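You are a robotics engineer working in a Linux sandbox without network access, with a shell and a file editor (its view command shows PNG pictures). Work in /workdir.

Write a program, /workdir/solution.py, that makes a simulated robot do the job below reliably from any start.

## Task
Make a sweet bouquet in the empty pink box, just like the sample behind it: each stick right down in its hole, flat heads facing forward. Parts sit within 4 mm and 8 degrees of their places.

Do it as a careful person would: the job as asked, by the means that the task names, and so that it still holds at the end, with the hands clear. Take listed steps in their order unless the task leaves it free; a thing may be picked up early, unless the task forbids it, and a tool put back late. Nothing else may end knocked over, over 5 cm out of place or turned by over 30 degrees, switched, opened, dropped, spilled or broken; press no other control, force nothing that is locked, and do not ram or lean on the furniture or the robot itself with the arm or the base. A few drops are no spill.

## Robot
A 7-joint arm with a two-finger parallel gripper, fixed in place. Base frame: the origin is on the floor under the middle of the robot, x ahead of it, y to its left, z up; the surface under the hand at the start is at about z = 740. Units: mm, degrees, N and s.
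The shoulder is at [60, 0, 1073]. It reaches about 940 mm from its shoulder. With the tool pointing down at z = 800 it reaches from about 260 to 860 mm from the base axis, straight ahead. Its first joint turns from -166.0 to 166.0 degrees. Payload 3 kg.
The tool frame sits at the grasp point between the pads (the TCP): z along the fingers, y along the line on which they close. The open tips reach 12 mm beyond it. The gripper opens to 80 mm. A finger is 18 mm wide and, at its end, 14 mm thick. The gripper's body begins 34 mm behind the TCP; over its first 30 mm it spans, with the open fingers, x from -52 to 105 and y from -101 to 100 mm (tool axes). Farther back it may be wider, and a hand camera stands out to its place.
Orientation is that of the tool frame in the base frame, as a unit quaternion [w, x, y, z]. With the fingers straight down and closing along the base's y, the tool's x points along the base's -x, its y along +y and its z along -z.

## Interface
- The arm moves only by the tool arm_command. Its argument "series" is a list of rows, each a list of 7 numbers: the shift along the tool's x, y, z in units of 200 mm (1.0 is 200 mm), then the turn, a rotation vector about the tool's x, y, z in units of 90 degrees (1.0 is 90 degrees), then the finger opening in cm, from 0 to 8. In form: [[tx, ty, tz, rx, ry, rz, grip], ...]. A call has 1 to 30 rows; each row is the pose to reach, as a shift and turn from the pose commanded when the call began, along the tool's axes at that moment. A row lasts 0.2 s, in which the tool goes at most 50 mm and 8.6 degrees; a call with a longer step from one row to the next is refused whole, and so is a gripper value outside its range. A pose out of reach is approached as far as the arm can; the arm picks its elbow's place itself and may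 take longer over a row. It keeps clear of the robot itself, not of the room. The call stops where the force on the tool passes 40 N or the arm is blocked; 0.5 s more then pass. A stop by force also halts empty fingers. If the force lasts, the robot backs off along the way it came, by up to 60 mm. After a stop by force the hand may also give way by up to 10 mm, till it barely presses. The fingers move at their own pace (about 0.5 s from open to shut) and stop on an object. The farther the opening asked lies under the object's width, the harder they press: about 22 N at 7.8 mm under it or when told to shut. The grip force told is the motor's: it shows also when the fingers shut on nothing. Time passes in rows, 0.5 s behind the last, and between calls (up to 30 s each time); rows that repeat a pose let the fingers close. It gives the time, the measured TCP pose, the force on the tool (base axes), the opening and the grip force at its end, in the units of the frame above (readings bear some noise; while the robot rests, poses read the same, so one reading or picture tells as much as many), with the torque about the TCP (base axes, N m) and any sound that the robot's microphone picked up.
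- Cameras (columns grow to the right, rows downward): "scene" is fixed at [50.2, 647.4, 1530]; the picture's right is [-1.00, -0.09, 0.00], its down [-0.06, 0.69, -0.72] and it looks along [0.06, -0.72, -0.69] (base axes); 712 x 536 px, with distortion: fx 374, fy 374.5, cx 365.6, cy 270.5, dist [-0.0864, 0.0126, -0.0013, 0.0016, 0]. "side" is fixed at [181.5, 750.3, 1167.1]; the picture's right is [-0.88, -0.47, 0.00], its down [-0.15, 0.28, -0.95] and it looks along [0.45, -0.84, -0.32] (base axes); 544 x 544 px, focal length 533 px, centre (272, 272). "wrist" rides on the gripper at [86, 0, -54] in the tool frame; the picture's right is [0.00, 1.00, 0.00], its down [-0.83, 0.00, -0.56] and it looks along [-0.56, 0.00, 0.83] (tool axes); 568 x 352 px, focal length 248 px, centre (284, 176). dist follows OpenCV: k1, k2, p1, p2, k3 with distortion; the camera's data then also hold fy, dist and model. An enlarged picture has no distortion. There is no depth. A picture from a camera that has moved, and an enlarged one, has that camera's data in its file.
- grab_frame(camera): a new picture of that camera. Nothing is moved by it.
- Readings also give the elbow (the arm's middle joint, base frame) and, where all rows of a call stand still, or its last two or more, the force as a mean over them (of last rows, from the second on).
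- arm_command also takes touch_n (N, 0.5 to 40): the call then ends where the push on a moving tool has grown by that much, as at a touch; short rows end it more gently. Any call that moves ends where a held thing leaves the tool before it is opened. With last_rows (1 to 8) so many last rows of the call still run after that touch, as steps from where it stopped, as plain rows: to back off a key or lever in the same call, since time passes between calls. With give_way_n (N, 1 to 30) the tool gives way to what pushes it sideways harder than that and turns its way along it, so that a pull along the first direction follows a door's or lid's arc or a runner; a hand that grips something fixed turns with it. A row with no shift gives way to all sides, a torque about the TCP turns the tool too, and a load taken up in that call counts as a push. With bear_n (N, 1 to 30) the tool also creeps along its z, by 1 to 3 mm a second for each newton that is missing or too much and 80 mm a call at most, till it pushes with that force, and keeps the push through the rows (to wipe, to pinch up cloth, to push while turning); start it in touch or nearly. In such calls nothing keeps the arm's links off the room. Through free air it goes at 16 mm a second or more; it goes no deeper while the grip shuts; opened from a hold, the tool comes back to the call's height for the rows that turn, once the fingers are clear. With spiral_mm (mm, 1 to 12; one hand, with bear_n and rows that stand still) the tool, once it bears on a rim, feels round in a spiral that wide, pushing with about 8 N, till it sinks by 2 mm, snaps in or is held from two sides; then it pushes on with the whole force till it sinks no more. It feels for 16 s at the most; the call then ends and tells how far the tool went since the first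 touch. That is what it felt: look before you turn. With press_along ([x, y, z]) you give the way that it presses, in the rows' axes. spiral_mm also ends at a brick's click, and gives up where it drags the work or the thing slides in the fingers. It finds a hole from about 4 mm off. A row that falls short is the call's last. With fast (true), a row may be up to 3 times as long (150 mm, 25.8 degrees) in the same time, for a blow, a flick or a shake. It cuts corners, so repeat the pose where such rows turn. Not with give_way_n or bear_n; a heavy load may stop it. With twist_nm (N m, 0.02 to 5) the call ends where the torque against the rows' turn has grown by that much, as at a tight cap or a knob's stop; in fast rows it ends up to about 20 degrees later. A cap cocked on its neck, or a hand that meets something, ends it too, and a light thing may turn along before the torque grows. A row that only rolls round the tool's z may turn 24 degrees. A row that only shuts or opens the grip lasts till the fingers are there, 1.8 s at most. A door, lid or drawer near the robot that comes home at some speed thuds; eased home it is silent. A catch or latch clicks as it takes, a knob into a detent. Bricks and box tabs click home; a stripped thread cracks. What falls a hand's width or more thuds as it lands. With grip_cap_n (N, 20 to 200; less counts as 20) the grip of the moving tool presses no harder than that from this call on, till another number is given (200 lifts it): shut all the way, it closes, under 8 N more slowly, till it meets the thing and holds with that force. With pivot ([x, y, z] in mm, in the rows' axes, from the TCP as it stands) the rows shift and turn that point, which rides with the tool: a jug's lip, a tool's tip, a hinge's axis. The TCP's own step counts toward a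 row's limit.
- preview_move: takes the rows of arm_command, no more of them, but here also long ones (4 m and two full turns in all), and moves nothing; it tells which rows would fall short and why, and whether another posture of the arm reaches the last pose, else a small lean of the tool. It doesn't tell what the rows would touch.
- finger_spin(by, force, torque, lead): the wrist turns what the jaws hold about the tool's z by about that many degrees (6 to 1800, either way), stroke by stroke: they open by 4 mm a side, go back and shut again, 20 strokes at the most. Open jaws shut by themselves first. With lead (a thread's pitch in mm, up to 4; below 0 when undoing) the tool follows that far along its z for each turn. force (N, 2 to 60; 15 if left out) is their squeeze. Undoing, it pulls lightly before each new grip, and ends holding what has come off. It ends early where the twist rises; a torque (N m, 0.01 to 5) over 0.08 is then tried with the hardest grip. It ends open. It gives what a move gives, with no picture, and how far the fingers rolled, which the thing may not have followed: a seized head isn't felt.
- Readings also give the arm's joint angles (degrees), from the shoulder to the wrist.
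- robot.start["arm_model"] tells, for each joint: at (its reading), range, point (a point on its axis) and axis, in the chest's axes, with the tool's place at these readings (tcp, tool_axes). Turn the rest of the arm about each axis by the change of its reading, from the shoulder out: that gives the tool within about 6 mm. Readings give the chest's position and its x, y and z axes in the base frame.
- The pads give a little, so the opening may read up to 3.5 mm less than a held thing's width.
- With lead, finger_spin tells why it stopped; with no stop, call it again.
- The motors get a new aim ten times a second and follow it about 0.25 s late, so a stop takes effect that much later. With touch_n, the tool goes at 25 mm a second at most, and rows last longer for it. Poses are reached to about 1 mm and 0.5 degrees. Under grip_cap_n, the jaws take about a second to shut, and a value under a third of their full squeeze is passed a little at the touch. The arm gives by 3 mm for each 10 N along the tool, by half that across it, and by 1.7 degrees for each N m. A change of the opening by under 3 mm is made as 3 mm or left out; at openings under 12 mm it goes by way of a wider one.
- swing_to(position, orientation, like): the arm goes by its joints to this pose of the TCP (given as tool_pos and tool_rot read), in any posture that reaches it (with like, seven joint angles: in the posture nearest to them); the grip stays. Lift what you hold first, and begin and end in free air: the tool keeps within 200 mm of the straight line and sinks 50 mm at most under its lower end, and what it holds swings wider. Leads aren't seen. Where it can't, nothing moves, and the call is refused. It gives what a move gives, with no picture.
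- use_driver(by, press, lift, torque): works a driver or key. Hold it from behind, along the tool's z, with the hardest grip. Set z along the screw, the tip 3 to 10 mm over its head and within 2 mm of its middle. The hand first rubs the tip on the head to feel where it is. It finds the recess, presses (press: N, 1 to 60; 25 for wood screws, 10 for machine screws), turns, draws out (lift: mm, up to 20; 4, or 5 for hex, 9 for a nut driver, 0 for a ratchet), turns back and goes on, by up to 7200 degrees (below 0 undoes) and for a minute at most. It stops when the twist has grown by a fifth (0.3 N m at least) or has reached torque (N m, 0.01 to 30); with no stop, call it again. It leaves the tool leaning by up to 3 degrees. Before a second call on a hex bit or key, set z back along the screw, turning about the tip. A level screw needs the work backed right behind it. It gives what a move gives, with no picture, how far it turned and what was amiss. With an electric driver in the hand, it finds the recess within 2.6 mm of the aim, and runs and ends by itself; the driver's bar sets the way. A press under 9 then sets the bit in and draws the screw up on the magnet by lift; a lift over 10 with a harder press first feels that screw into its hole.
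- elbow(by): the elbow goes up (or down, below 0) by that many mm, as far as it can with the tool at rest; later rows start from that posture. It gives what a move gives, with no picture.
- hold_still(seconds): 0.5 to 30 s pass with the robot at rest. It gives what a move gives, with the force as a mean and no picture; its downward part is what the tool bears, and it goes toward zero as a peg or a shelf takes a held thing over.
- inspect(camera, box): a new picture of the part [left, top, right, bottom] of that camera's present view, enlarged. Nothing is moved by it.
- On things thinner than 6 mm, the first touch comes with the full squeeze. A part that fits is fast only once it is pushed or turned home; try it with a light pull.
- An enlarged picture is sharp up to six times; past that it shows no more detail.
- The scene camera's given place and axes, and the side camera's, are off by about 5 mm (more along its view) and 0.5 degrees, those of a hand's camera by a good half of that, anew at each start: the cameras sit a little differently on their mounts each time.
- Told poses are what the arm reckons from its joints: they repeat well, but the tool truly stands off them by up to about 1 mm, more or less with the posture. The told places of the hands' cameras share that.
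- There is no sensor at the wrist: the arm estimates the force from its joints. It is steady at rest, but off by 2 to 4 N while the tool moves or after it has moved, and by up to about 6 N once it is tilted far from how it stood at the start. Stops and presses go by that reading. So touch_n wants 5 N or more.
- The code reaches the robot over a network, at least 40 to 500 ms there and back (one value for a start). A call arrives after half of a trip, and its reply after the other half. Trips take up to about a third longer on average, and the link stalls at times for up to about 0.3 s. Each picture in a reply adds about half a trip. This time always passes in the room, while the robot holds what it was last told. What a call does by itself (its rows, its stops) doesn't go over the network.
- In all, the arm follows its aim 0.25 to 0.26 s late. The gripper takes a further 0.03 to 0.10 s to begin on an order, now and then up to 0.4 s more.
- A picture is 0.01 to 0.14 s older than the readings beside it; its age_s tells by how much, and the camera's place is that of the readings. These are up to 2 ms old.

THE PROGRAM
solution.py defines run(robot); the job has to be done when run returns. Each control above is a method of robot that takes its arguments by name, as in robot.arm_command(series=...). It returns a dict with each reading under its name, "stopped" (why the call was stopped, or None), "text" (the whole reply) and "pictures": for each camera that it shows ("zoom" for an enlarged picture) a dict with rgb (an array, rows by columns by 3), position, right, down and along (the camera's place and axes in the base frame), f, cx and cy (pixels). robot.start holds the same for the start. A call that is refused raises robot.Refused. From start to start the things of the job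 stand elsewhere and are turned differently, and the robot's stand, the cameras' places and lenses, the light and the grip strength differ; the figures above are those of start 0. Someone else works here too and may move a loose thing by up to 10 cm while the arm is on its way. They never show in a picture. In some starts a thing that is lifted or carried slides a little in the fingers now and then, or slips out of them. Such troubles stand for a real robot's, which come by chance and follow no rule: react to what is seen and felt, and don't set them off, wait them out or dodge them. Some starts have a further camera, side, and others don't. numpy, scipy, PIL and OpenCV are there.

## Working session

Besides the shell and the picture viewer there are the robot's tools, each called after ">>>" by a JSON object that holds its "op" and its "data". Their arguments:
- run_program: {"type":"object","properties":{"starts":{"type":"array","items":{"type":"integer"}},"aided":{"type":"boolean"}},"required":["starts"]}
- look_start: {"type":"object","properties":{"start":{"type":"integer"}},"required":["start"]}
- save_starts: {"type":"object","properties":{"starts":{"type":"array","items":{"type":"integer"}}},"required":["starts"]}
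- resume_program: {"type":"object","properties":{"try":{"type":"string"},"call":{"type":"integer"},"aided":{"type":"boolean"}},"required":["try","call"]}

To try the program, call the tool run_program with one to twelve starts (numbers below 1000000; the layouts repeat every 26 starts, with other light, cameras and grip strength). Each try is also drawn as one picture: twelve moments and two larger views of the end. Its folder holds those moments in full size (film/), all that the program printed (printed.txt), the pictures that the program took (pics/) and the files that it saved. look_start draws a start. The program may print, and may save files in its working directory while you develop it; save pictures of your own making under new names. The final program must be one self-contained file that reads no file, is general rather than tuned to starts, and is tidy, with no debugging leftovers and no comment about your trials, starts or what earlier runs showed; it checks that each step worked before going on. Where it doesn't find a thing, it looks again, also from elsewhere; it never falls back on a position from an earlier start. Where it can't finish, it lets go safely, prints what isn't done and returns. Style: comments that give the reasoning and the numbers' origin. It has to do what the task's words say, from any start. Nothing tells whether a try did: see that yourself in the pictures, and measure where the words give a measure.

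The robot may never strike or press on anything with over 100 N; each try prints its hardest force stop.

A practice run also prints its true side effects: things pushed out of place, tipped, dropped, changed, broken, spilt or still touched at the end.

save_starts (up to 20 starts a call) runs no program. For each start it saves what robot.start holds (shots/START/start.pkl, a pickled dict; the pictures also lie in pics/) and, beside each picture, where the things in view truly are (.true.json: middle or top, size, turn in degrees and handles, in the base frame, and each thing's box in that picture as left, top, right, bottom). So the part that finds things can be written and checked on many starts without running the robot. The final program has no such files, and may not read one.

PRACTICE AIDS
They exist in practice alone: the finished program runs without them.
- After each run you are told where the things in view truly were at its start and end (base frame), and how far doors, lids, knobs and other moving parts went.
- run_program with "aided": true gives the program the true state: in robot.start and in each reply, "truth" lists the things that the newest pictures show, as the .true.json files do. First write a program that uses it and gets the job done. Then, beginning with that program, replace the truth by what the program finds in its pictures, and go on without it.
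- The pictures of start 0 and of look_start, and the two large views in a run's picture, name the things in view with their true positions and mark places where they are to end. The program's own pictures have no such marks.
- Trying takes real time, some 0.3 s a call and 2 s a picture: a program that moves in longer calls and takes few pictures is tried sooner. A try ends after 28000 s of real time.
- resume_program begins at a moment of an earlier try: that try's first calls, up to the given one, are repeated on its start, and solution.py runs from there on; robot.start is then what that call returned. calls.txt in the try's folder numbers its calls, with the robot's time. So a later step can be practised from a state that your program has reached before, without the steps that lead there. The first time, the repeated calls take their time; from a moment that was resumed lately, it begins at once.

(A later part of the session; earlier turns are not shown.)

```bash
cd /workdir && cat src/a_geom.py src/b_arm.py src/c_things.py
```

```text
import functools
import itertools
from collections import Counter

import cv2
import numpy as np
from scipy import ndimage
from scipy.optimize import least_squares
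from scipy.spatial import cKDTree
from scipy.spatial.transform import Rotation

# ---------------------------------------------------------------- geometry

EX, EY, EZ = np.eye(3)
DOWN = np.diag([-1.0, 1.0, -1.0])       # fingers down, closing along the base's y


def unit(v):
    v = np.asarray(v, float)
    return v / np.maximum(np.linalg.norm(v, axis=-1, keepdims=True), 1e-9)


def turn(vector):
    """Rotation matrix of a rotation vector in degrees."""
    return Rotation.from_rotvec(vector, degrees=True).as_matrix()


def turn_of(matrix):
    return Rotation.from_matrix(matrix).as_rotvec(degrees=True)


def pose(rot=None, pos=(0, 0, 0)):
    """4x4 pose; takes stacks of rotations and places as well."""
    rot = np.eye(3) if rot is None else np.asarray(rot, float)
    pos = np.asarray(pos, float)
    out = np.zeros(np.broadcast_shapes(rot.shape[:-2], pos.shape[:-1]) + (4, 4))
    out[..., :3, :3], out[..., :3, 3], out[..., 3, 3] = rot, pos, 1
    return out


def inverse(t):
    rot = np.swapaxes(t[..., :3, :3], -1, -2)
    return pose(rot, -(rot @ t[..., :3, 3:])[..., 0])


def carry(t, points):
    """Points given in the frame t (or in each of a stack), in the frame that t is given in."""
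    origin = t[:3, 3] if t.ndim == 2 else t[:, None, :3, 3]
    return np.asarray(points, float) @ np.swapaxes(t[..., :3, :3], -1, -2) + origin


def shifted(t, by):
    return pose(t[..., :3, :3], t[..., :3, 3] + by)


def backed(tool, by):
    """A tool pose drawn back along its fingers."""
    return shifted(tool, -by * tool[..., :3, 2])


def frame_of(z, y, origin=(0, 0, 0)):
    """The frame with this z axis whose y axis is nearest to the given one."""
    z, x = np.broadcast_arrays(unit(z), unit(np.cross(y, z)))
    return pose(np.stack([x, np.cross(z, x), z], -1), origin)


def angle_between(a, b):
    return np.degrees(np.arccos(np.clip((unit(a) * unit(b)).sum(-1), -1, 1)))


def heading(v):
    return np.degrees(np.arctan2(v[..., 1], v[..., 0]))


def wrap(degrees, period=360):
    return (degrees + period / 2) % period - period / 2


def swing(a, b):
    """The shortest rotation that takes direction a to direction b."""
    return turn(unit(np.cross(a, b)) * np.asarray(angle_between(a, b))[..., None])


def lean_and_yaw(rot):
    """A tool orientation as a yaw about the vertical, then a lean (rotation vector)."""
    lean = swing(-EZ, rot[..., :, 2])
    return turn_of(lean), heading(-(np.swapaxes(lean, -1, -2) @ rot)[..., :, 0])


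def difference(a, b):
    """How far two poses are apart, in mm and in degrees."""
    return np.linalg.norm((a - b)[:3, 3]), np.linalg.norm(turn_of(a[:3, :3].T @ b[:3, :3]))


def between(a, b, share):
    return pose(turn(share * turn_of(b[:3, :3] @ a[:3, :3].T)) @ a[:3, :3], (a + share * (b - a))[:3, 3])


def lattice(*axes):
    return np.stack(np.meshgrid(*axes, indexing="ij"), -1).reshape(-1, len(axes))


def span(low, high, step):
    return np.linspace(low, high, max(2, int(np.ceil((high - low) / step)) + 1))


# ---------------------------------------------------------------- the arm

class Kinematics:
    """The arm's model as the robot tells it, for many postures at once."""

    def __init__(self, start):
        model = start["arm_model"]
        chest = pose(np.array(start["chest axes"]).T, start["chest position"])
        self.at = np.array(model["at"])
        self.low, self.high = np.array(model["range"]).T
        self.points = carry(chest, model["point"])
        self.axes = unit(np.array(model["axis"]) @ chest[:3, :3].T)
        self.tool = chest @ pose(np.array(model["tool_axes"]).T, model["tcp"])
        self.cross = [np.cross(np.eye(3), axis) for axis in self.axes]

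    def forward(self, q):
        """Tool poses, and a point on and the direction of each joint's axis."""
        rot, pos = np.tile(np.eye(3), (len(q), 1, 1)), np.zeros((len(q), 3))
        points, axes = [], []
        for i, k in enumerate(self.cross):
            a = np.radians(q[:, i] - self.at[i])[:, None, None]
            points.append(rot @ self.points[i] + pos)
            axes.append(rot @ self.axes[i])
            rot = rot @ (np.eye(3) + np.sin(a) * k + (1 - np.cos(a)) * (k @ k))
            pos = points[-1] - rot @ self.points[i]
        return pose(rot, pos) @ self.tool, np.stack(points, 1), np.stack(axes, 1)

    def solve(self, goals, q, steps=4):
        """Damped steps from the postures q toward the goals, with the upper arm drawn to
        its unrolled posture as the robot does it. Gives the postures and what is left."""
        q = np.array(q, float)
        for step in range(steps + 1):
            tool, points, axes = self.forward(q)
            spin = turn_of(goals[:, :3, :3] @ np.swapaxes(tool[:, :3, :3], 1, 2))
            miss = np.c_[(goals - tool)[:, :3, 3] / 300, np.radians(spin)]
            if step == steps:
                return q, 300 * np.linalg.norm(miss, axis=1)
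            jac = np.concatenate([np.cross(axes, tool[:, None, :3, 3] - points) / 300, axes], 2)
            pull = np.zeros_like(q)
            pull[:, 2] = -0.1 * np.radians(q[:, 2]) * (step < steps - 2)
            normal = np.swapaxes(jac, 1, 2) @ jac + 1e-3 * np.eye(6)
            rest = miss - (pull[:, None] @ jac)[:, 0]
            change = np.degrees(pull + (jac @ np.linalg.solve(normal, rest[..., None]))[..., 0])
            change /= np.maximum(1, np.abs(change).max(1, keepdims=True) / 25)
            q = np.clip(q + change, self.low, self.high)

    def posture(self, goals):
        """The elbow-up posture for each tool pose, and how many degrees it keeps from the
        joints' limits (below zero where the pose is out of reach)."""
        bearing = heading(goals[:, :3, 3] - 210 * goals[:, :3, 2] - self.points[0])
        roll = bearing - lean_and_yaw(goals[:, :3, :3])[1]
        middle = (self.low[6] + self.high[6]) / 2
        q = np.tile([0.0, 20, 0, 105, 0, 55, 0], (len(goals), 1))
        q[:, 0], q[:, 6] = bearing, middle + wrap(roll - middle)
        q, miss = self.solve(goals, q, 14)
        room = np.minimum(q - self.low, self.high - q)
        room[:, 3] = np.minimum(room[:, 3], q[:, 3] - 27)   # the arm is stretched at 27 degrees
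        return q, np.where(miss < 1, room.min(1), -1)


class Arm:
    """Moves the tool to poses in the base frame and keeps track of the commanded pose."""

    def __init__(self, robot):
        self.robot = robot
        self.model = Kinematics(robot.start)
        self.reading = robot.start
        self.aim = self.measured()
        self.opening = 80.0
        self.load = None

    def measured(self):
        w, x, y, z = self.reading["tool_rot"]
        return pose(Rotation.from_quat([x, y, z, w]).as_matrix(), self.reading["tool_pos"])

    def joints(self):
        return np.array(self.reading["joint angles"], float)

    def width(self):
        return self.reading["gripper_width"]

    def span(self):
        """How far apart the fingers are or are about to be."""
        return max(self.opening, self.width())

    def holds(self):
        """The pads give a little, so a held thing reads up to 3.5 mm narrower than it is."""
        return bool(self.load) and max(self.load.width - 4, 1) < self.width() < self.load.width + 4

    def grip(self, opening):
        self.opening = min(opening, 80.0)
        self.follow([self.aim])

    def rows(self, poses):
        local = inverse(self.aim) @ np.asarray(poses)
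        grip = np.full(len(local), self.opening / 10)
        return np.c_[local[:, :3, 3] / 200, turn_of(local[:, :3, :3]) / 90, grip].tolist()

    def path(self, start, goal, step=40.0, degrees=7.0):
        """Poses along a straight line, eased at both ends. Lean and yaw change evenly, the
        yaw that way round which keeps the last joint inside its range."""
        ends = np.array([start, goal])
        lean, yaw = lean_and_yaw(ends[:, :3, :3])
        change = wrap(yaw[1] - yaw[0])
        shift = goal[:3, 3] - start[:3, 3]
        if np.abs(turn_of(start[:3, :3].T @ goal[:3, :3])).max() > 5 or np.linalg.norm(shift) > 80:
            q = self.model.posture(ends)[0]
            wanted = (q[1, 0] - q[0, 0]) - (q[1, 6] - q[0, 6])
            change = wanted + wrap(change - wanted)
        count = max(np.linalg.norm(shift) / step, (np.linalg.norm(lean[1] - lean[0]) + abs(change)) / degrees)
        ramp = np.arange(np.ceil(count) + 2) + 1
        s = np.cumsum(np.minimum(np.minimum(ramp, ramp[::-1]), 3))[:, None]
        s = s / s[-1]
        rot = turn(lean[0] + s * (lean[1] - lean[0])) @ turn((yaw[0] + s * change) * EZ) @ DOWN
        return pose(rot, start[:3, 3] + s * shift)

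    def follow(self, poses, **options):
        """Runs through the poses; tells whether the last one was reached. After a stop, or
        a row that fell short, the robot counts on from about where the tool stands. What is
        wrong with that guess is worked off over the next readings, each good to 0.5 mm."""
        for first in range(0, len(poses), 30):
            part = poses[first:first + 30]
            self.reading = self.robot.arm_command(series=self.rows(part), **options)
            short = any(key.startswith("out of reach") for key in self.reading)
            if self.reading["stopped"] or short:
                self.aim = self.measured()
                return False
            self.aim = between(part[-1], self.measured(), 0.35)
        return True

    def move(self, goal, step=40.0, **options):
        return self.follow(self.path(self.aim, goal, step), **options)

    def touch(self, goal, force):
        """Goes toward a pose till the push has grown by `force`. A stop takes 0.25 s, in which
        rows of 3 mm go 4 mm. The force reading wanders, so a stop counts only if it comes
        again at the same place."""
        for _ in range(4):
            start, way = self.aim, unit((goal - self.aim)[:3, 3])
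            if self.move(goal, step=3, touch_n=force):
                return
            gained = (self.aim - start)[:3, 3] @ way
            self.aim = pose(goal[:3, :3], start[:3, 3] + gained * way)      # a touch ends on the row's line
            if gained < 3 or difference(self.aim, goal)[0] < 3:
                return
            log("      stop", difference(goal, self.measured())[0], np.array(self.reading["contact_force"]))  # DEV


# ---------------------------------------------------------------- the things of the job
# All sizes are in mm and were measured on the kit itself in enlarged pictures.

TABLE_Z = 740.0             # told; the calibration on the box refines it
REACH = 1020.0              # from the base's axis; nothing farther off can be fetched
STICK_RADIUS = 2.25
TIP_RADIUS = 1.7
HOLE_DEPTH = 30.0
PLINTH_HEIGHT = 34.0        # the sample stands on one
MOUTH_RADIUS = 5.2          # the holes are countersunk


def ring(rx, rz, count=32):
    a = np.arange(count) * 2 * np.pi / count
    return np.c_[rx * np.cos(a), np.zeros(count), rz * np.sin(a)]


def both_faces(points, half):
    return np.r_[points + half * EY, points - half * EY]


def ball_head():
    k = np.arange(300) + 0.5            # a golden-angle spiral covers a sphere evenly
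    z = 1 - k / 150
    return [13.6 * np.c_[np.sqrt(1 - z * z) * np.cos(2.4 * k), np.sqrt(1 - z * z) * np.sin(2.4 * k), z]]


def swirl_head():
    layers = [(20, 0), (20, 3), (19.2, 5), (17, 6), (11, 6), (4, 6)]
    return [np.vstack([both_faces(ring(r, r, int(2.4 * r)), half) for r, half in layers])]


def toffee_head():
    """A pillow: full thickness in the middle, flat at the seams."""
    u, v = lattice(span(-1, 1, 0.25), span(-1, 1, 0.15)).T
    half = 0.5 + 6.5 * np.sqrt(1 - u ** 2) * (1 - v ** 2) ** 0.8
    x, z = u * (15.5 + v ** 2), 28.5 * v
    return [np.r_[np.c_[x, half, z], np.c_[x, -half, z]]]


def star_head():
    """Five kites round the middle."""
    kite = np.array([[0, 0, 0], [-7, 0, 9.7], [0, 0, 24.2], [7, 0, 9.7], [0, 0, 0]])
    kite = np.vstack([kite[:-1] + s * np.diff(kite, axis=0) for s in (0, 0.33, 0.67)])
    return [np.r_[kite, both_faces(kite, 6)] @ turn(72 * k * EY) for k in range(5)]


def bow_head():
    loops = [ring(10, 9, 20) + side * 12.5 * EX for side in (-1, 1)]
    return [np.r_[loop, both_faces(loop, 6.5)] for loop in loops] + [both_faces(ring(4, 7, 8), 8)]


class Kind:
    """A sort of sweet. Its frame is in the middle of the head: z up the stick, y out of the
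    flat face. `reach` is the way from there to the stick's tip; the head is given as convex
    parts."""

    def __init__(self, name, colours, reach, parts):
        self.name, self.colours, self.reach, self.parts = name, colours, reach, parts
        head = np.vstack(parts)
        self.head = head[np.unique(np.round(head / 4), axis=0, return_index=True)[1]]
        self.half = np.abs(head).max(0)
        self.tip = -reach * EZ
        self.neck = -head[:, 2].min()
        stick = span(-reach + STICK_RADIUS, -self.neck, 4)[:, None] * EZ
        # the whole sweet as small balls (x, y, z, radius), for clearances
        self.body = np.r_[np.c_[self.head, np.full(len(self.head), 0.3)],
                          np.c_[stick, np.full(len(stick), STICK_RADIUS)]]


BALL = Kind("ball", ("red", "yellow", "green", "purple"), 64.5, ball_head())
SWIRL = Kind("swirl", ("blue", "pink"), 100.0, swirl_head())
BOW = Kind("bow", ("pink",), 46.0, bow_head())
TOFFEE = Kind("toffee", ("orange",), 141.5, toffee_head())
STAR = Kind("star", ("gold",), 140.0, star_head())
KINDS = (BALL, SWIRL, BOW, TOFFEE, STAR)
SORTS = [(kind, colour) for kind in KINDS for colour in kind.colours]


class Holder:
    """A block with holes. Its frame is in the middle of its top, with -y to the front. A
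    hole's frame is in its mouth, with z out of it and y as the holder's."""

    def __init__(self, name, size, holes, shade):
        self.name, self.size, self.shade = name, np.array(size, float), shade
        self.holes = np.array([pose(turn(fan * EY), (x, y, 0)) for x, y, fan in holes])
        self.pose = None

    def seat(self, hole, kind):
        """The pose of a sweet that stands right down in a hole and faces forward."""
        return self.pose @ self.holes[hole] @ pose(pos=(kind.reach - HOLE_DEPTH) * EZ)

    def rows(self):
        """The holes row by row, from the front."""
        return [list(row) for _, row in itertools.groupby(range(len(self.holes)), lambda hole: self.holes[hole, 1, 3])]

    def distance(self, points):
        """Signed distance from the block."""
        local = (points - self.pose[:3, 3]) @ self.pose[:3, :3] + self.size[2] / 2 * EZ
        return box_distance(np.abs(local) - self.size / 2)

    def corners(self):
        """The four lower corners, then the four upper ones."""
        x, y, z = self.size
        return carry(self.pose, lattice([-z, 0], [-y / 2, y / 2], [-x / 2, x / 2])[:, ::-1])

    def may_hide(self, point, eye):
        """False if both lie outside the same face."""
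        local = carry(inverse(self.pose), [point, eye]) + self.size[2] / 2 * EZ
        return not ((local.min(0) > self.size / 2) | (local.max(0) < -self.size / 2)).any()

    def outline(self, step=6.0):
        """Points along the top's rim, with their outward normals."""
        points, normals = [], []
        for axis, side in itertools.product((0, 1), (-1, 1)):
            along = span(-self.size[1 - axis] / 2, self.size[1 - axis] / 2, step)[:, None]
            normal = side * np.eye(3)[axis]
            points.append(normal * self.size / 2 + along * np.eye(3)[1 - axis])
            normals.append(np.tile(normal, (len(along), 1)))
        return np.vstack(points), np.vstack(normals)


def box_distance(excess):
    """Signed distance from a box, given by how much each coordinate passes its half size."""
    return np.sqrt((np.maximum(excess, 0) ** 2).sum(-1)) + np.minimum(excess.max(-1), 0)


def bouquet_box(name):
    """Each hole as x, y and the angle by which it fans out sideways (the sample's sticks)."""
    rows = {-48: [(0, 0)], -16: [(0, 0), (38, 7), (76, 14)], 16: [(20, 4), (60, 12)],
            47: [(0, 0), (38, 8.7), (76, 17)]}
    holes = sorted({(side * x, y, side * fan) for y, row in rows.items() for x, fan in row
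                    for side in (-1, 1)}, key=lambda hole: (hole[1], hole[0]))
    return Holder(name, (210, 132, 45), holes, "white")


def stand():
    holes = [(x, y, 0) for y in (-60, 0, 60) for x in (-74, 0, 74)]
    return Holder("stand", (190, 160, 36), holes, "dark")


def plinth(sample):
    block = Holder("plinth", (236, 158, PLINTH_HEIGHT), [], "wood")
    block.pose = shifted(sample.pose, -sample.size[2] * EZ)
    return block


class Sweet:
    def __init__(self, kind, colour, place, holder=None, hole=None):
        self.kind, self.colour, self.pose = kind, colour, place
        self.holder, self.hole = holder, hole       # where its stick is in, if anywhere
        self.quality, self.seen_close = 0.0, False
        self.amiss = False      # in its hole, but not as it should be

    def __str__(self):
        return f"{self.colour} {self.kind.name}"

    def shade(self):
        return "ribbon" if self.kind is BOW and abs(self.pose[2, 1]) > 0.5 else self.colour

    def body(self):
        return np.c_[carry(self.pose, self.kind.body[:, :3]), self.kind.body[:, 3]]


# The hand as boxes in the tool frame (lower and upper corner): the told sizes, and the rest
# as pictures of the hand show it. A finger's y counts from its pad.
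FINGER = np.array([((-9, 0, -8), (9, 14, 12)),
                   ((-10.5, 4, -18), (10.5, 21, -8)),
                   ((-10.5, 8, -34), (10.5, 27, -18))], float)
PALM = np.array([((-22, -103, -120), (22, 105, -34)),       # body and its cable
                 ((-52, -25, -84), (-22, 25, -40)),         # block on the body's back
                 ((68, -14, -78), (106, 14, -35)),          # camera
                 ((22, -7, -96), (72, 7, -56)),             # its bracket
                 ((-33, -50, -100), (33, 50, -65)),         # flange
                 ((10, -80, -145), (80, -10, -100))], float)    # knob on the last link


def box_points(boxes, step):
    """Points over boxes, their corners among them."""
    return np.vstack([lattice(*[span(*ends, step) for ends in box.T]) for box in boxes])
```

```bash
cd /workdir && cat src/d_view.py src/e_find.py
```

```text
# ---------------------------------------------------------------- pictures

# Colours are told by two log ratios, a = log(red / green) and b = log(green / blue), taken
# relative to the table's wood, which removes the light's strength and the camera's cast.
# Each entry is the range of a and of b that the stuff shows between gloss and shadow.
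SHADES = {
    "wood": (-0.09, 0.09, -0.13, 0.24),
    "red": (0.45, 1.60, -0.44, -0.08),
    "pink": (-0.03, 0.80, -0.72, -0.36),
    "purple": (0.00, 0.50, -1.50, -0.76),
    "blue": (-1.30, -0.27, -1.40, -0.60),
    "green": (-1.40, -0.45, -0.20, 0.80),
    "orange": (0.19, 0.75, -0.06, 1.90),
    "yellow": (-0.35, 0.02, 0.32, 2.20),
    "gold": (-0.35, 0.33, 0.36, 2.20),
    "white": (-0.28, -0.07, -0.45, -0.22),
    "dark": (-0.10, 0.22, -0.36, 0.10),
}
GREY = np.array([-0.19, -0.33])
COLOURS = [colour for colour in SHADES if any(colour in kind.colours for kind in KINDS)]
ALIKE = ({"yellow", "gold"}, {"gold", "orange"}, {"red", "orange"}, {"purple", "pink"})    # in gloss or at rims
# the wrist camera in the tool frame, as told: right, down, along; place
MOUNT = pose(unit([[0, 1, 0], [-0.829, 0, -0.559], [-0.559, 0, 0.829]]).T, [86, 0, -54])


def alike(colour, other):
    return colour == other or {colour, other} in ALIKE


def disc(radius):
    size = 2 * max(1, int(round(radius))) + 1
    return cv2.getStructuringElement(cv2.MORPH_ELLIPSE, (size, size))


def widened(mask, radius):
    return np.uint8(cv2.distanceTransform(np.uint8(mask == 0), cv2.DIST_L2, 5) <= radius)


def fill_hull(mask, pixels):
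    hull = cv2.convexHull(np.clip(pixels, -3000, 3000).round().astype(np.int32))
    cv2.fillConvexPoly(mask, hull, 1)


class Camera:
    """What is learnt about the wrist camera in this start."""

    def __init__(self, picture):
        self.f, self.centre = picture["f"], np.array([picture["cx"], picture["cy"]])
        self.size = np.array(picture["rgb"].shape[1::-1])
        self.error = np.eye(4)      # its true pose in the frame of its told pose
        self.calibrated = False
        self.wood = None            # a, b and log brightness of the table


class View:
    def __init__(self, picture, camera, opening, load=None):
        self.camera, self.rgb, self.f = camera, picture["rgb"], picture["f"]
        axes = np.array([picture["right"], picture["down"], picture["along"]]).T
        self.told = pose(Rotation.from_matrix(axes).as_matrix(), picture["position"])
        self.tool = self.told @ inverse(MOUNT)
        self.centre = np.array([picture["cx"], picture["cy"]]) - 0.5     # pixels count from 0
        self.size = np.array(self.rgb.shape[1::-1])
        self.hidden = np.zeros(self.rgb.shape[:2], np.uint8)
        for box, side in itertools.product(FINGER, (-1, 1)):
            corners = (box_points([box], 99) + opening / 2 * EY) * (1, side, 1)
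            fill_hull(self.hidden, self.project(carry(self.tool, corners)))
        self.fingers = self.hidden.copy()
        if load:
            kind = load.sweet.kind
            for part in (1.2 * kind.head, lattice([-4, 4], [-4, 4], [0, -kind.reach - 3])):
                fill_hull(self.hidden, self.project(carry(self.tool @ load.grip, part)))
        self.log = np.log(cv2.GaussianBlur(self.rgb.astype(np.float32), (0, 0), 0.8) + 8)
        red, green, blue = np.moveaxis(self.log, -1, 0)
        tone = np.dstack([red - green, green - blue, self.log.max(-1)])
        # wood is the commonest warm colour; only its brightness changes between pictures
        middle, spread = ((0.27, 0.45), (0.15, 0.2)) if camera.wood is None else (camera.wood[:2], 0.08)
        woody = (np.abs(tone[..., :2] - middle) < spread).all(-1)
        if camera.wood is None:
            camera.wood = np.median(tone[woody], 0) if woody.any() else np.array([*middle, 5.0])
        light = np.median(tone[woody, 2]) if woody.mean() > 0.05 else camera.wood[2]
        self.tone = tone - np.array([*camera.wood[:2], light], np.float32)
        self.masks = {}

    @property
    def pose(self):
        return self.told @ self.camera.error

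    @property
    def eye(self):
        return self.pose[:3, 3]

    def project(self, points, place=None):
        place = self.pose if place is None else place
        local = (points - place[:3, 3]) @ place[:3, :3]
        return self.centre + self.f * local[..., :2] / np.maximum(local[..., 2:], 1)

    def scale(self, points):
        """Pixels for each mm at these points."""
        return self.f / np.maximum((points - self.eye) @ self.pose[:3, 2], 1)

    def rays(self, pixels):
        flat = (pixels - self.centre) / self.f
        return unit(np.concatenate([flat, np.ones_like(flat[..., :1])], -1) @ self.pose[:3, :3].T)

    def sample(self, image, pixels, outside=0):
        """Values of an image between its pixels; takes any shape of pixel array."""
        flat = pixels.reshape(-1, 2)
        padded = np.resize(flat, (-(-len(flat) // 1024) or 1, 1024, 2)).astype(np.float32)
        values = cv2.remap(np.asarray(image, np.float32), padded, None, cv2.INTER_LINEAR,
                           borderValue=(outside,) * 4)
        return values.reshape(-1, *image.shape[2:])[:len(flat)].reshape(pixels.shape[:-1] + image.shape[2:])

    def across(self, image, pixels, normals, reach):
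        """Profiles of an image across a line, in half pixels, and their places."""
        offsets = np.arange(-np.ceil(2 * reach), np.ceil(2 * reach) + 1) / 2
        return self.sample(image, pixels[:, None] + offsets[:, None] * normals[:, None]), offsets

    def frames(self, point, margin=0.0):
        """Whether a point lies in the picture, or within `margin` mm of it."""
        ahead = (point - self.eye) @ self.pose[:3, 2] > 30
        return ahead and (np.abs(self.project(point) - self.size / 2) < self.size / 2 + margin * self.scale(point)).all()

    def shows(self, pixels):
        """Whether pixels lie in the picture and are not hidden by the hand."""
        return self.sample(self.hidden, pixels, outside=1) < 0.01

    def mask(self, shade):
        if shade not in self.masks:
            a, b, light = np.moveaxis(self.tone, -1, 0)
            a0, a1, b0, b1 = SHADES[shade]
            found = (a > a0) & (a < a1) & (b > b0) & (b < b1)
            if shade == "gold":         # a star's facet may mirror the lamp and turn pale
                found |= (a < -0.1) & (b > -0.1) & (light > 0.25)
            elif shade == "orange":     # a star's shaded facets lie just above this line
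                found &= b < 0.2 + 2.5 * a
            elif shade == "pink":       # pale pink lies near grey; pale red just above it
                found &= b < GREY[1] - 0.2 * (a - GREY[0])
            elif shade == "wood":       # the grain of both woods runs along this line
                found &= (light > -0.8) & (b > 1.45 * a - 0.11)
            elif shade == "white":
                found &= light > -0.25
            elif shade == "dark":
                found &= (light < -0.1) & (b < 1.45 * a - 0.11)
            self.masks[shade] = found.astype(np.uint8)
        return self.masks[shade]

    def any_of(self, shades):
        return np.max([self.mask(shade) for shade in shades], 0)

    def patch(self, colour, scale):
        """A colour's mask with the gaps closed that gloss and a wrapper's print leave. Of a
        lying bow only the knot is pink; its hollow loops are whatever is dim beside that."""
        key = colour, min(int({"orange": 6, "ribbon": 4}.get(colour, 1.5) * scale) + 1, 40)
        if key not in self.masks:
            if colour == "ribbon":
                dim = widened(self.mask("pink"), 24 * scale) > self.any_of(("wood", "white"))
                found = self.mask("pink") | dim & (self.tone[..., 2] < -0.2)
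            else:
                found = self.mask(colour)
            self.masks[key] = 1 - widened(1 - widened(found, key[1]), key[1])
        return self.masks[key]


def plan_view(views, shades, cells):
    """For points on a level: in how many views each shows one of the shades, and is seen at all."""
    hits, seen = np.zeros(cells.shape[:-1]), np.zeros(cells.shape[:-1])
    for view in views:
        pixels = view.project(cells)
        shown = view.shows(pixels)
        hits += shown * view.sample(view.any_of(shades), pixels)
        seen += shown
    return hits, seen


def level_grid(centre, half, step, z):
    axis = np.arange(-half, half + step / 2, step)
    y, x = np.meshgrid(centre[1] + axis, centre[0] + axis, indexing="ij")
    return np.dstack([x, y, np.full_like(x, z)])


# ---------------------------------------------------------------- finding the table and the blocks

class Table:
    """The table top as far as it has been seen. A wall may stand at any edge but the one
    toward the robot, and whatever else hides the wood for good counts as a pillar of the
    instruction card's height and lean, as that is the only tall thing about."""

    STEP, HALF = 5.0, 1300.0
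    PILLAR_HEIGHT = 310.0
    PILLAR_LEAN = np.tan(np.radians(26))    # the card leans back by 30 degrees

    def __init__(self, views, z):
        self.z = z
        self.cells = level_grid((0, 0), self.HALF, self.STEP, z)
        self.hits, self.seen = plan_view(views, ["wood"], self.cells)
        wood = cv2.morphologyEx((self.hits > 0.6 * self.seen).astype(np.uint8), cv2.MORPH_OPEN, disc(4))
        self.found = wood.sum() * self.STEP ** 2 > 300 ** 2
        if not self.found:
            return
        parts, count = ndimage.label(cv2.dilate(wood, disc(12)))
        wood &= parts == np.argmax(ndimage.sum(wood, parts, range(count + 1)))
        # the true rim of the wood, not that of the pictures, lines up with the table's axes
        rim = (cv2.dilate(wood, disc(1)) > wood) & (cv2.erode(np.uint8(self.seen > 0), disc(6)) > 0)
        rim = self.cells[rim] + np.random.default_rng(0).uniform(-2.5, 2.5, (rim.sum(), 3))

        def sharpness(yaw):
            along = rim @ turn(yaw * EZ)[:, :2] + 2 * self.HALF
            return sum((np.bincount((column / 6).astype(int)) ** 2).sum() for column in along.T)

        self.axes = turn(max(np.arange(0, 90, 0.5), key=sharpness) * EZ)
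        along = self.cells[wood > 0] @ self.axes[:, :2]
        self.edges, self.walls = [], []
        for axis, side in itertools.product((0, 1), (-1, 1)):
            # the outermost 100 cells are left out: a strip of 500 by 5 mm
            edge = (side * self.axes[:, axis], np.sort(side * along[:, axis])[-100] + self.STEP)
            self.edges.append(edge)
            if edge[1] > 0:
                self.walls.append(edge)
        self.set_pillars([], [])

    def inside(self, points):
        """Distance from the nearest edge, below zero off the table."""
        return np.min([offset - points @ normal for normal, offset in self.edges], 0)

    def set_pillars(self, holders, sweets):
        """Patches under 60 mm across are sweets or their shadows, and are known better, as
        the blocks are. Wood that is not joined to the rest is a picture on the card."""
        free = cv2.morphologyEx(np.uint8(self.hits > 0.2 * self.seen + 0.3), cv2.MORPH_OPEN, disc(2))
        for holder in holders:
            free |= holder.distance(self.cells + (holder.pose[2, 3] - self.z) * EZ) < 20
        for sweet in sweets:
            free |= np.linalg.norm((self.cells - sweet.pose[:3, 3])[..., :2], axis=-1) < sweet.kind.half.max()
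        parts, count = ndimage.label(free)
        covered = (parts != np.argmax(ndimage.sum(free, parts, range(count + 1)))) & (self.inside(self.cells) > -25)
        self.pillars = cv2.morphologyEx(covered.astype(np.uint8), cv2.MORPH_OPEN, disc(6))
        self.to_pillar = self.STEP * (ndimage.distance_transform_edt(1 - self.pillars)
                                      - ndimage.distance_transform_edt(self.pillars))

    def pillar_distance(self, points):
        index = (points[..., 1::-1].reshape(-1, 2).T + self.HALF) / self.STEP
        return ndimage.map_coordinates(self.to_pillar, index, order=1, mode="nearest").reshape(points.shape[:-1])

    def distance(self, points):
        """Distance from the pillars and from the walls, which stand 20 mm off the edges."""
        height = points[..., 2] - self.z
        to_robot = min(self.edges, key=lambda edge: edge[1])[0]
        level = self.pillar_distance(points + (self.PILLAR_LEAN * height)[..., None] * to_robot)
        nearest = box_distance(np.stack([level / np.hypot(1, self.PILLAR_LEAN), height - self.PILLAR_HEIGHT], -1))
        for normal, offset in self.walls:
            nearest = np.minimum(nearest, offset + 10 - points @ normal)
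        return nearest


def search_holder(holder, views, top):
    """Likely poses of a block, the best first: its top shows its shade, the band round it
    does not. Sweets may hide either, so they count for neither."""
    step, band = 3.0, 5
    cells = level_grid(np.mean([view.tool[:2, 3] for view in views], 0), 810, step, top)
    hits, seen = plan_view(views, [holder.shade], cells)
    seen = seen - plan_view(views, COLOURS, cells)[0]
    evidence = ((2 * hits - seen) / np.maximum(seen, 1)).astype(np.float32)
    inner = tuple(int(n) // 2 * 2 + 1 for n in holder.size[:2] / step)
    outer = tuple(n + 2 * band for n in inner)
    middle = (len(cells) - 1) / 2
    best, best_yaw = np.full(evidence.shape, -9.0), np.zeros(evidence.shape)
    for yaw in range(0, 180, 3):
        warp = cv2.getRotationMatrix2D((middle, middle), yaw, 1)
        upright = cv2.warpAffine(evidence, warp, evidence.shape)
        within, around = (cv2.boxFilter(upright, -1, size, normalize=False) for size in (inner, outer))
        score = within / np.prod(inner) - (around - within) / (np.prod(outer) - np.prod(inner))
        score = cv2.warpAffine(score, warp, evidence.shape, flags=cv2.INTER_LINEAR | cv2.WARP_INVERSE_MAP)
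        best_yaw[score > best] = yaw
        best = np.maximum(best, score)
    found = []
    while best.max() > 0.8 and len(found) < 5:      # a clean block scores 2
        at = np.unravel_index(best.argmax(), best.shape)
        found.append(pose(turn(best_yaw[at] * EZ), cells[at]))
        best[np.linalg.norm(cells - cells[at], axis=-1) < 110] = -9
    return found


def hole_contrast(holder, place, views):
    """For each hole, how much darker it looks than the top round it (log of the ratio)."""
    mouths = carry(place, holder.holes[:, :3, 3])[:, None]
    circle = ring(1, 1, 12)[:, [0, 2, 1]]
    total, count = np.zeros(len(mouths)), np.zeros(len(mouths))
    for view in views:
        inner, outer = (view.project(mouths + radius * circle) for radius in (3, 9))
        shown = view.shows(outer).all(1)
        light = view.tone[..., 2]
        total += shown * (np.median(view.sample(light, outer), 1) - view.sample(light, inner).mean(1))
        count += shown
    return total / np.maximum(count, 1)


def snap_to_holes(holder, place, views, reach=21):
    """The pose near `place`, or turned half round, at which the holes look darkest."""
    shifts = lattice(span(-reach, reach, 1.5), span(-reach, reach, 1.5), [0])
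    starts = place @ pose(turn(np.r_[-6:7:2, 174:187:2][:, None] * EZ))
    mouths = carry(starts, holder.holes[:, :3, 3])[:, None] + shifts[:, None]
    score = np.zeros(mouths.shape[:2])
    for view in views:
        if view.frames(place[:3, 3]):
            scale, light = view.scale(place[:3, 3]), view.tone[..., 2]
            spot = cv2.GaussianBlur(light, (0, 0), 7 * scale) - cv2.GaussianBlur(light, (0, 0), 2.5 * scale)
            spot *= widened(view.hidden | view.any_of(COLOURS), 6 * scale) == 0
            score += view.sample(np.clip(spot, 0, 0.15), view.project(mouths)).mean(-1)
    start, shift = np.unravel_index(score.argmax(), score.shape)
    return shifted(starts[start], shifts[shift])


def slope(profiles):
    return ndimage.gaussian_filter1d(profiles, 1.5, axis=1, order=1, mode="nearest")


def peaks(scores, offsets):
    """The place of each row's highest value, between the samples, and that value."""
    best = scores[:, 1:-1].argmax(1) + 1
    a, b, c = (scores[np.arange(len(scores)), best + k] for k in (-1, 0, 1))
    between = np.clip(0.25 * (c - a) / np.maximum(2 * b - a - c, 1e-9), -0.5, 0.5)
    return offsets[best] + between, np.where((b >= a) & (b >= c), b, 0)


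def normals_of(view, points, tangents, outward):
    """Normals in the picture of a line through the points, on the side of `outward`."""
    pixels = view.project(points)
    normals = unit((view.project(points + tangents) - pixels)[:, ::-1] * [1, -1])
    return normals * np.sign((normals * (view.project(points + outward) - pixels)).sum(1, keepdims=True))


def holder_edges(holder, view, reach, holes):
    """Finds the rims of the top and of the holes within `reach` mm of where they are
    expected. Gives the model's points, the pixels found, the rims' normals there and which
    belong to holes, and then the number of points that are in view."""
    points, outward = holder.outline()
    if holder.shade == "dark":      # a dark top has no rim to see against its own dark side
        away = (outward * (carry(inverse(holder.pose), view.eye) - points)).sum(1) < 0
        points, outward = points[away], outward[away]
    spokes = np.tile(ring(1, 1, 20)[:, [0, 2, 1]], (len(holes), 1))
    is_hole = np.arange(len(points) + len(spokes)) >= len(points)
    points = np.r_[points, np.repeat(holder.holes[holes, :3, 3], 20, 0) + MOUTH_RADIUS * spokes]
    outward = np.r_[outward, spokes] @ holder.pose[:3, :3].T
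    places = carry(holder.pose, points)
    pixels, normals = view.project(places), normals_of(view, places, np.cross(outward, EZ), outward)
    scale = min(view.scale(holder.pose[:3, 3]), 10)
    # blue tells white from wood best, and green the two woods
    light, offsets = view.across(view.rgb[..., 2 if holder.shade == "white" else 1], pixels, normals,
                                 reach * scale + 1)
    rise = slope(light) / (light.mean(1, keepdims=True) + 8)
    rise[~is_hole] *= -1 if holder.shade == "white" else 1
    rise[is_hole] *= np.abs(offsets) < 1.8 * scale + 0.5        # not as far as the bore
    shift, strength = peaks(rise, offsets)
    sweets = view.any_of(COLOURS) > (holder.shade == "white") * view.mask("pink")     # pink stripes
    clear = view.across(1.0 - (sweets | view.hidden), pixels, normals, offsets[-1] + 1)[0].min(1) > 0.5
    good = clear & (strength > 0.012)
    return (points[good], (pixels + shift[:, None] * normals)[good], normals[good], is_hole[good]), clear.sum()


def fit_holder(holder, views, reaches=(4, 2, 1.5), free=None, calibrate=False, known=False):
    """Refines a block's pose by its rims, and with `calibrate` its height and the camera's
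    mount too. Gives the share of the rims in view that then lie within 0.6 mm, or within
    2.5 mm as long as the mount is only told; None if too little is in view to tell. A block
    that is `known` stays where it was as far as the views leave that open."""
    camera, share = views[0].camera, 0.0
    tolerance = 0.6 if calibrate or camera.calibrated else 2.5
    for reach in reaches:
        holes = [] if reach > 4 else range(len(holder.holes)) if free is None else free
        found, counts = zip(*[holder_edges(holder, view, reach, list(holes)) for view in views])
        if sum(len(edges[0]) for edges in found) < 25:
            return 0.0 if sum(counts) > 100 else None

        def moved(x):
            place = holder.pose @ pose(turn(x[2] * EZ), (x[0], x[1], x[5] if calibrate else 0))
            return place, camera.error @ pose(turn(x[9:]), x[6:9]) if calibrate else camera.error

        def misses(x):
            """x[3] and x[4] take up what blur adds to the top and to the holes all round."""
            place, error = moved(x)
            return np.concatenate([
                (((view.project(carry(place, points), view.told @ error) - pixels) * normals).sum(1)
                 + np.where(is_hole, x[4], x[3])) / view.scale(place[:3, 3])
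                for view, (points, pixels, normals, is_hole) in zip(views, found)])

        weights = np.array([0.01, 0.01, 0.01, 1, 1, 0.1, 0.02, 0.02, 0.02, 0.1, 0.1, 0.1])[:12 if calibrate else 5]
        if known:
            weights[:3] = 0.3, 0.3, 1
        fit = least_squares(lambda x: np.r_[misses(x), weights * x], 0 * weights, loss="cauchy", f_scale=reach / 5)
        share = (np.abs(misses(fit.x)) < tolerance).sum() / sum(counts)
        holder.pose, camera.error = moved(fit.x)
    return share
```

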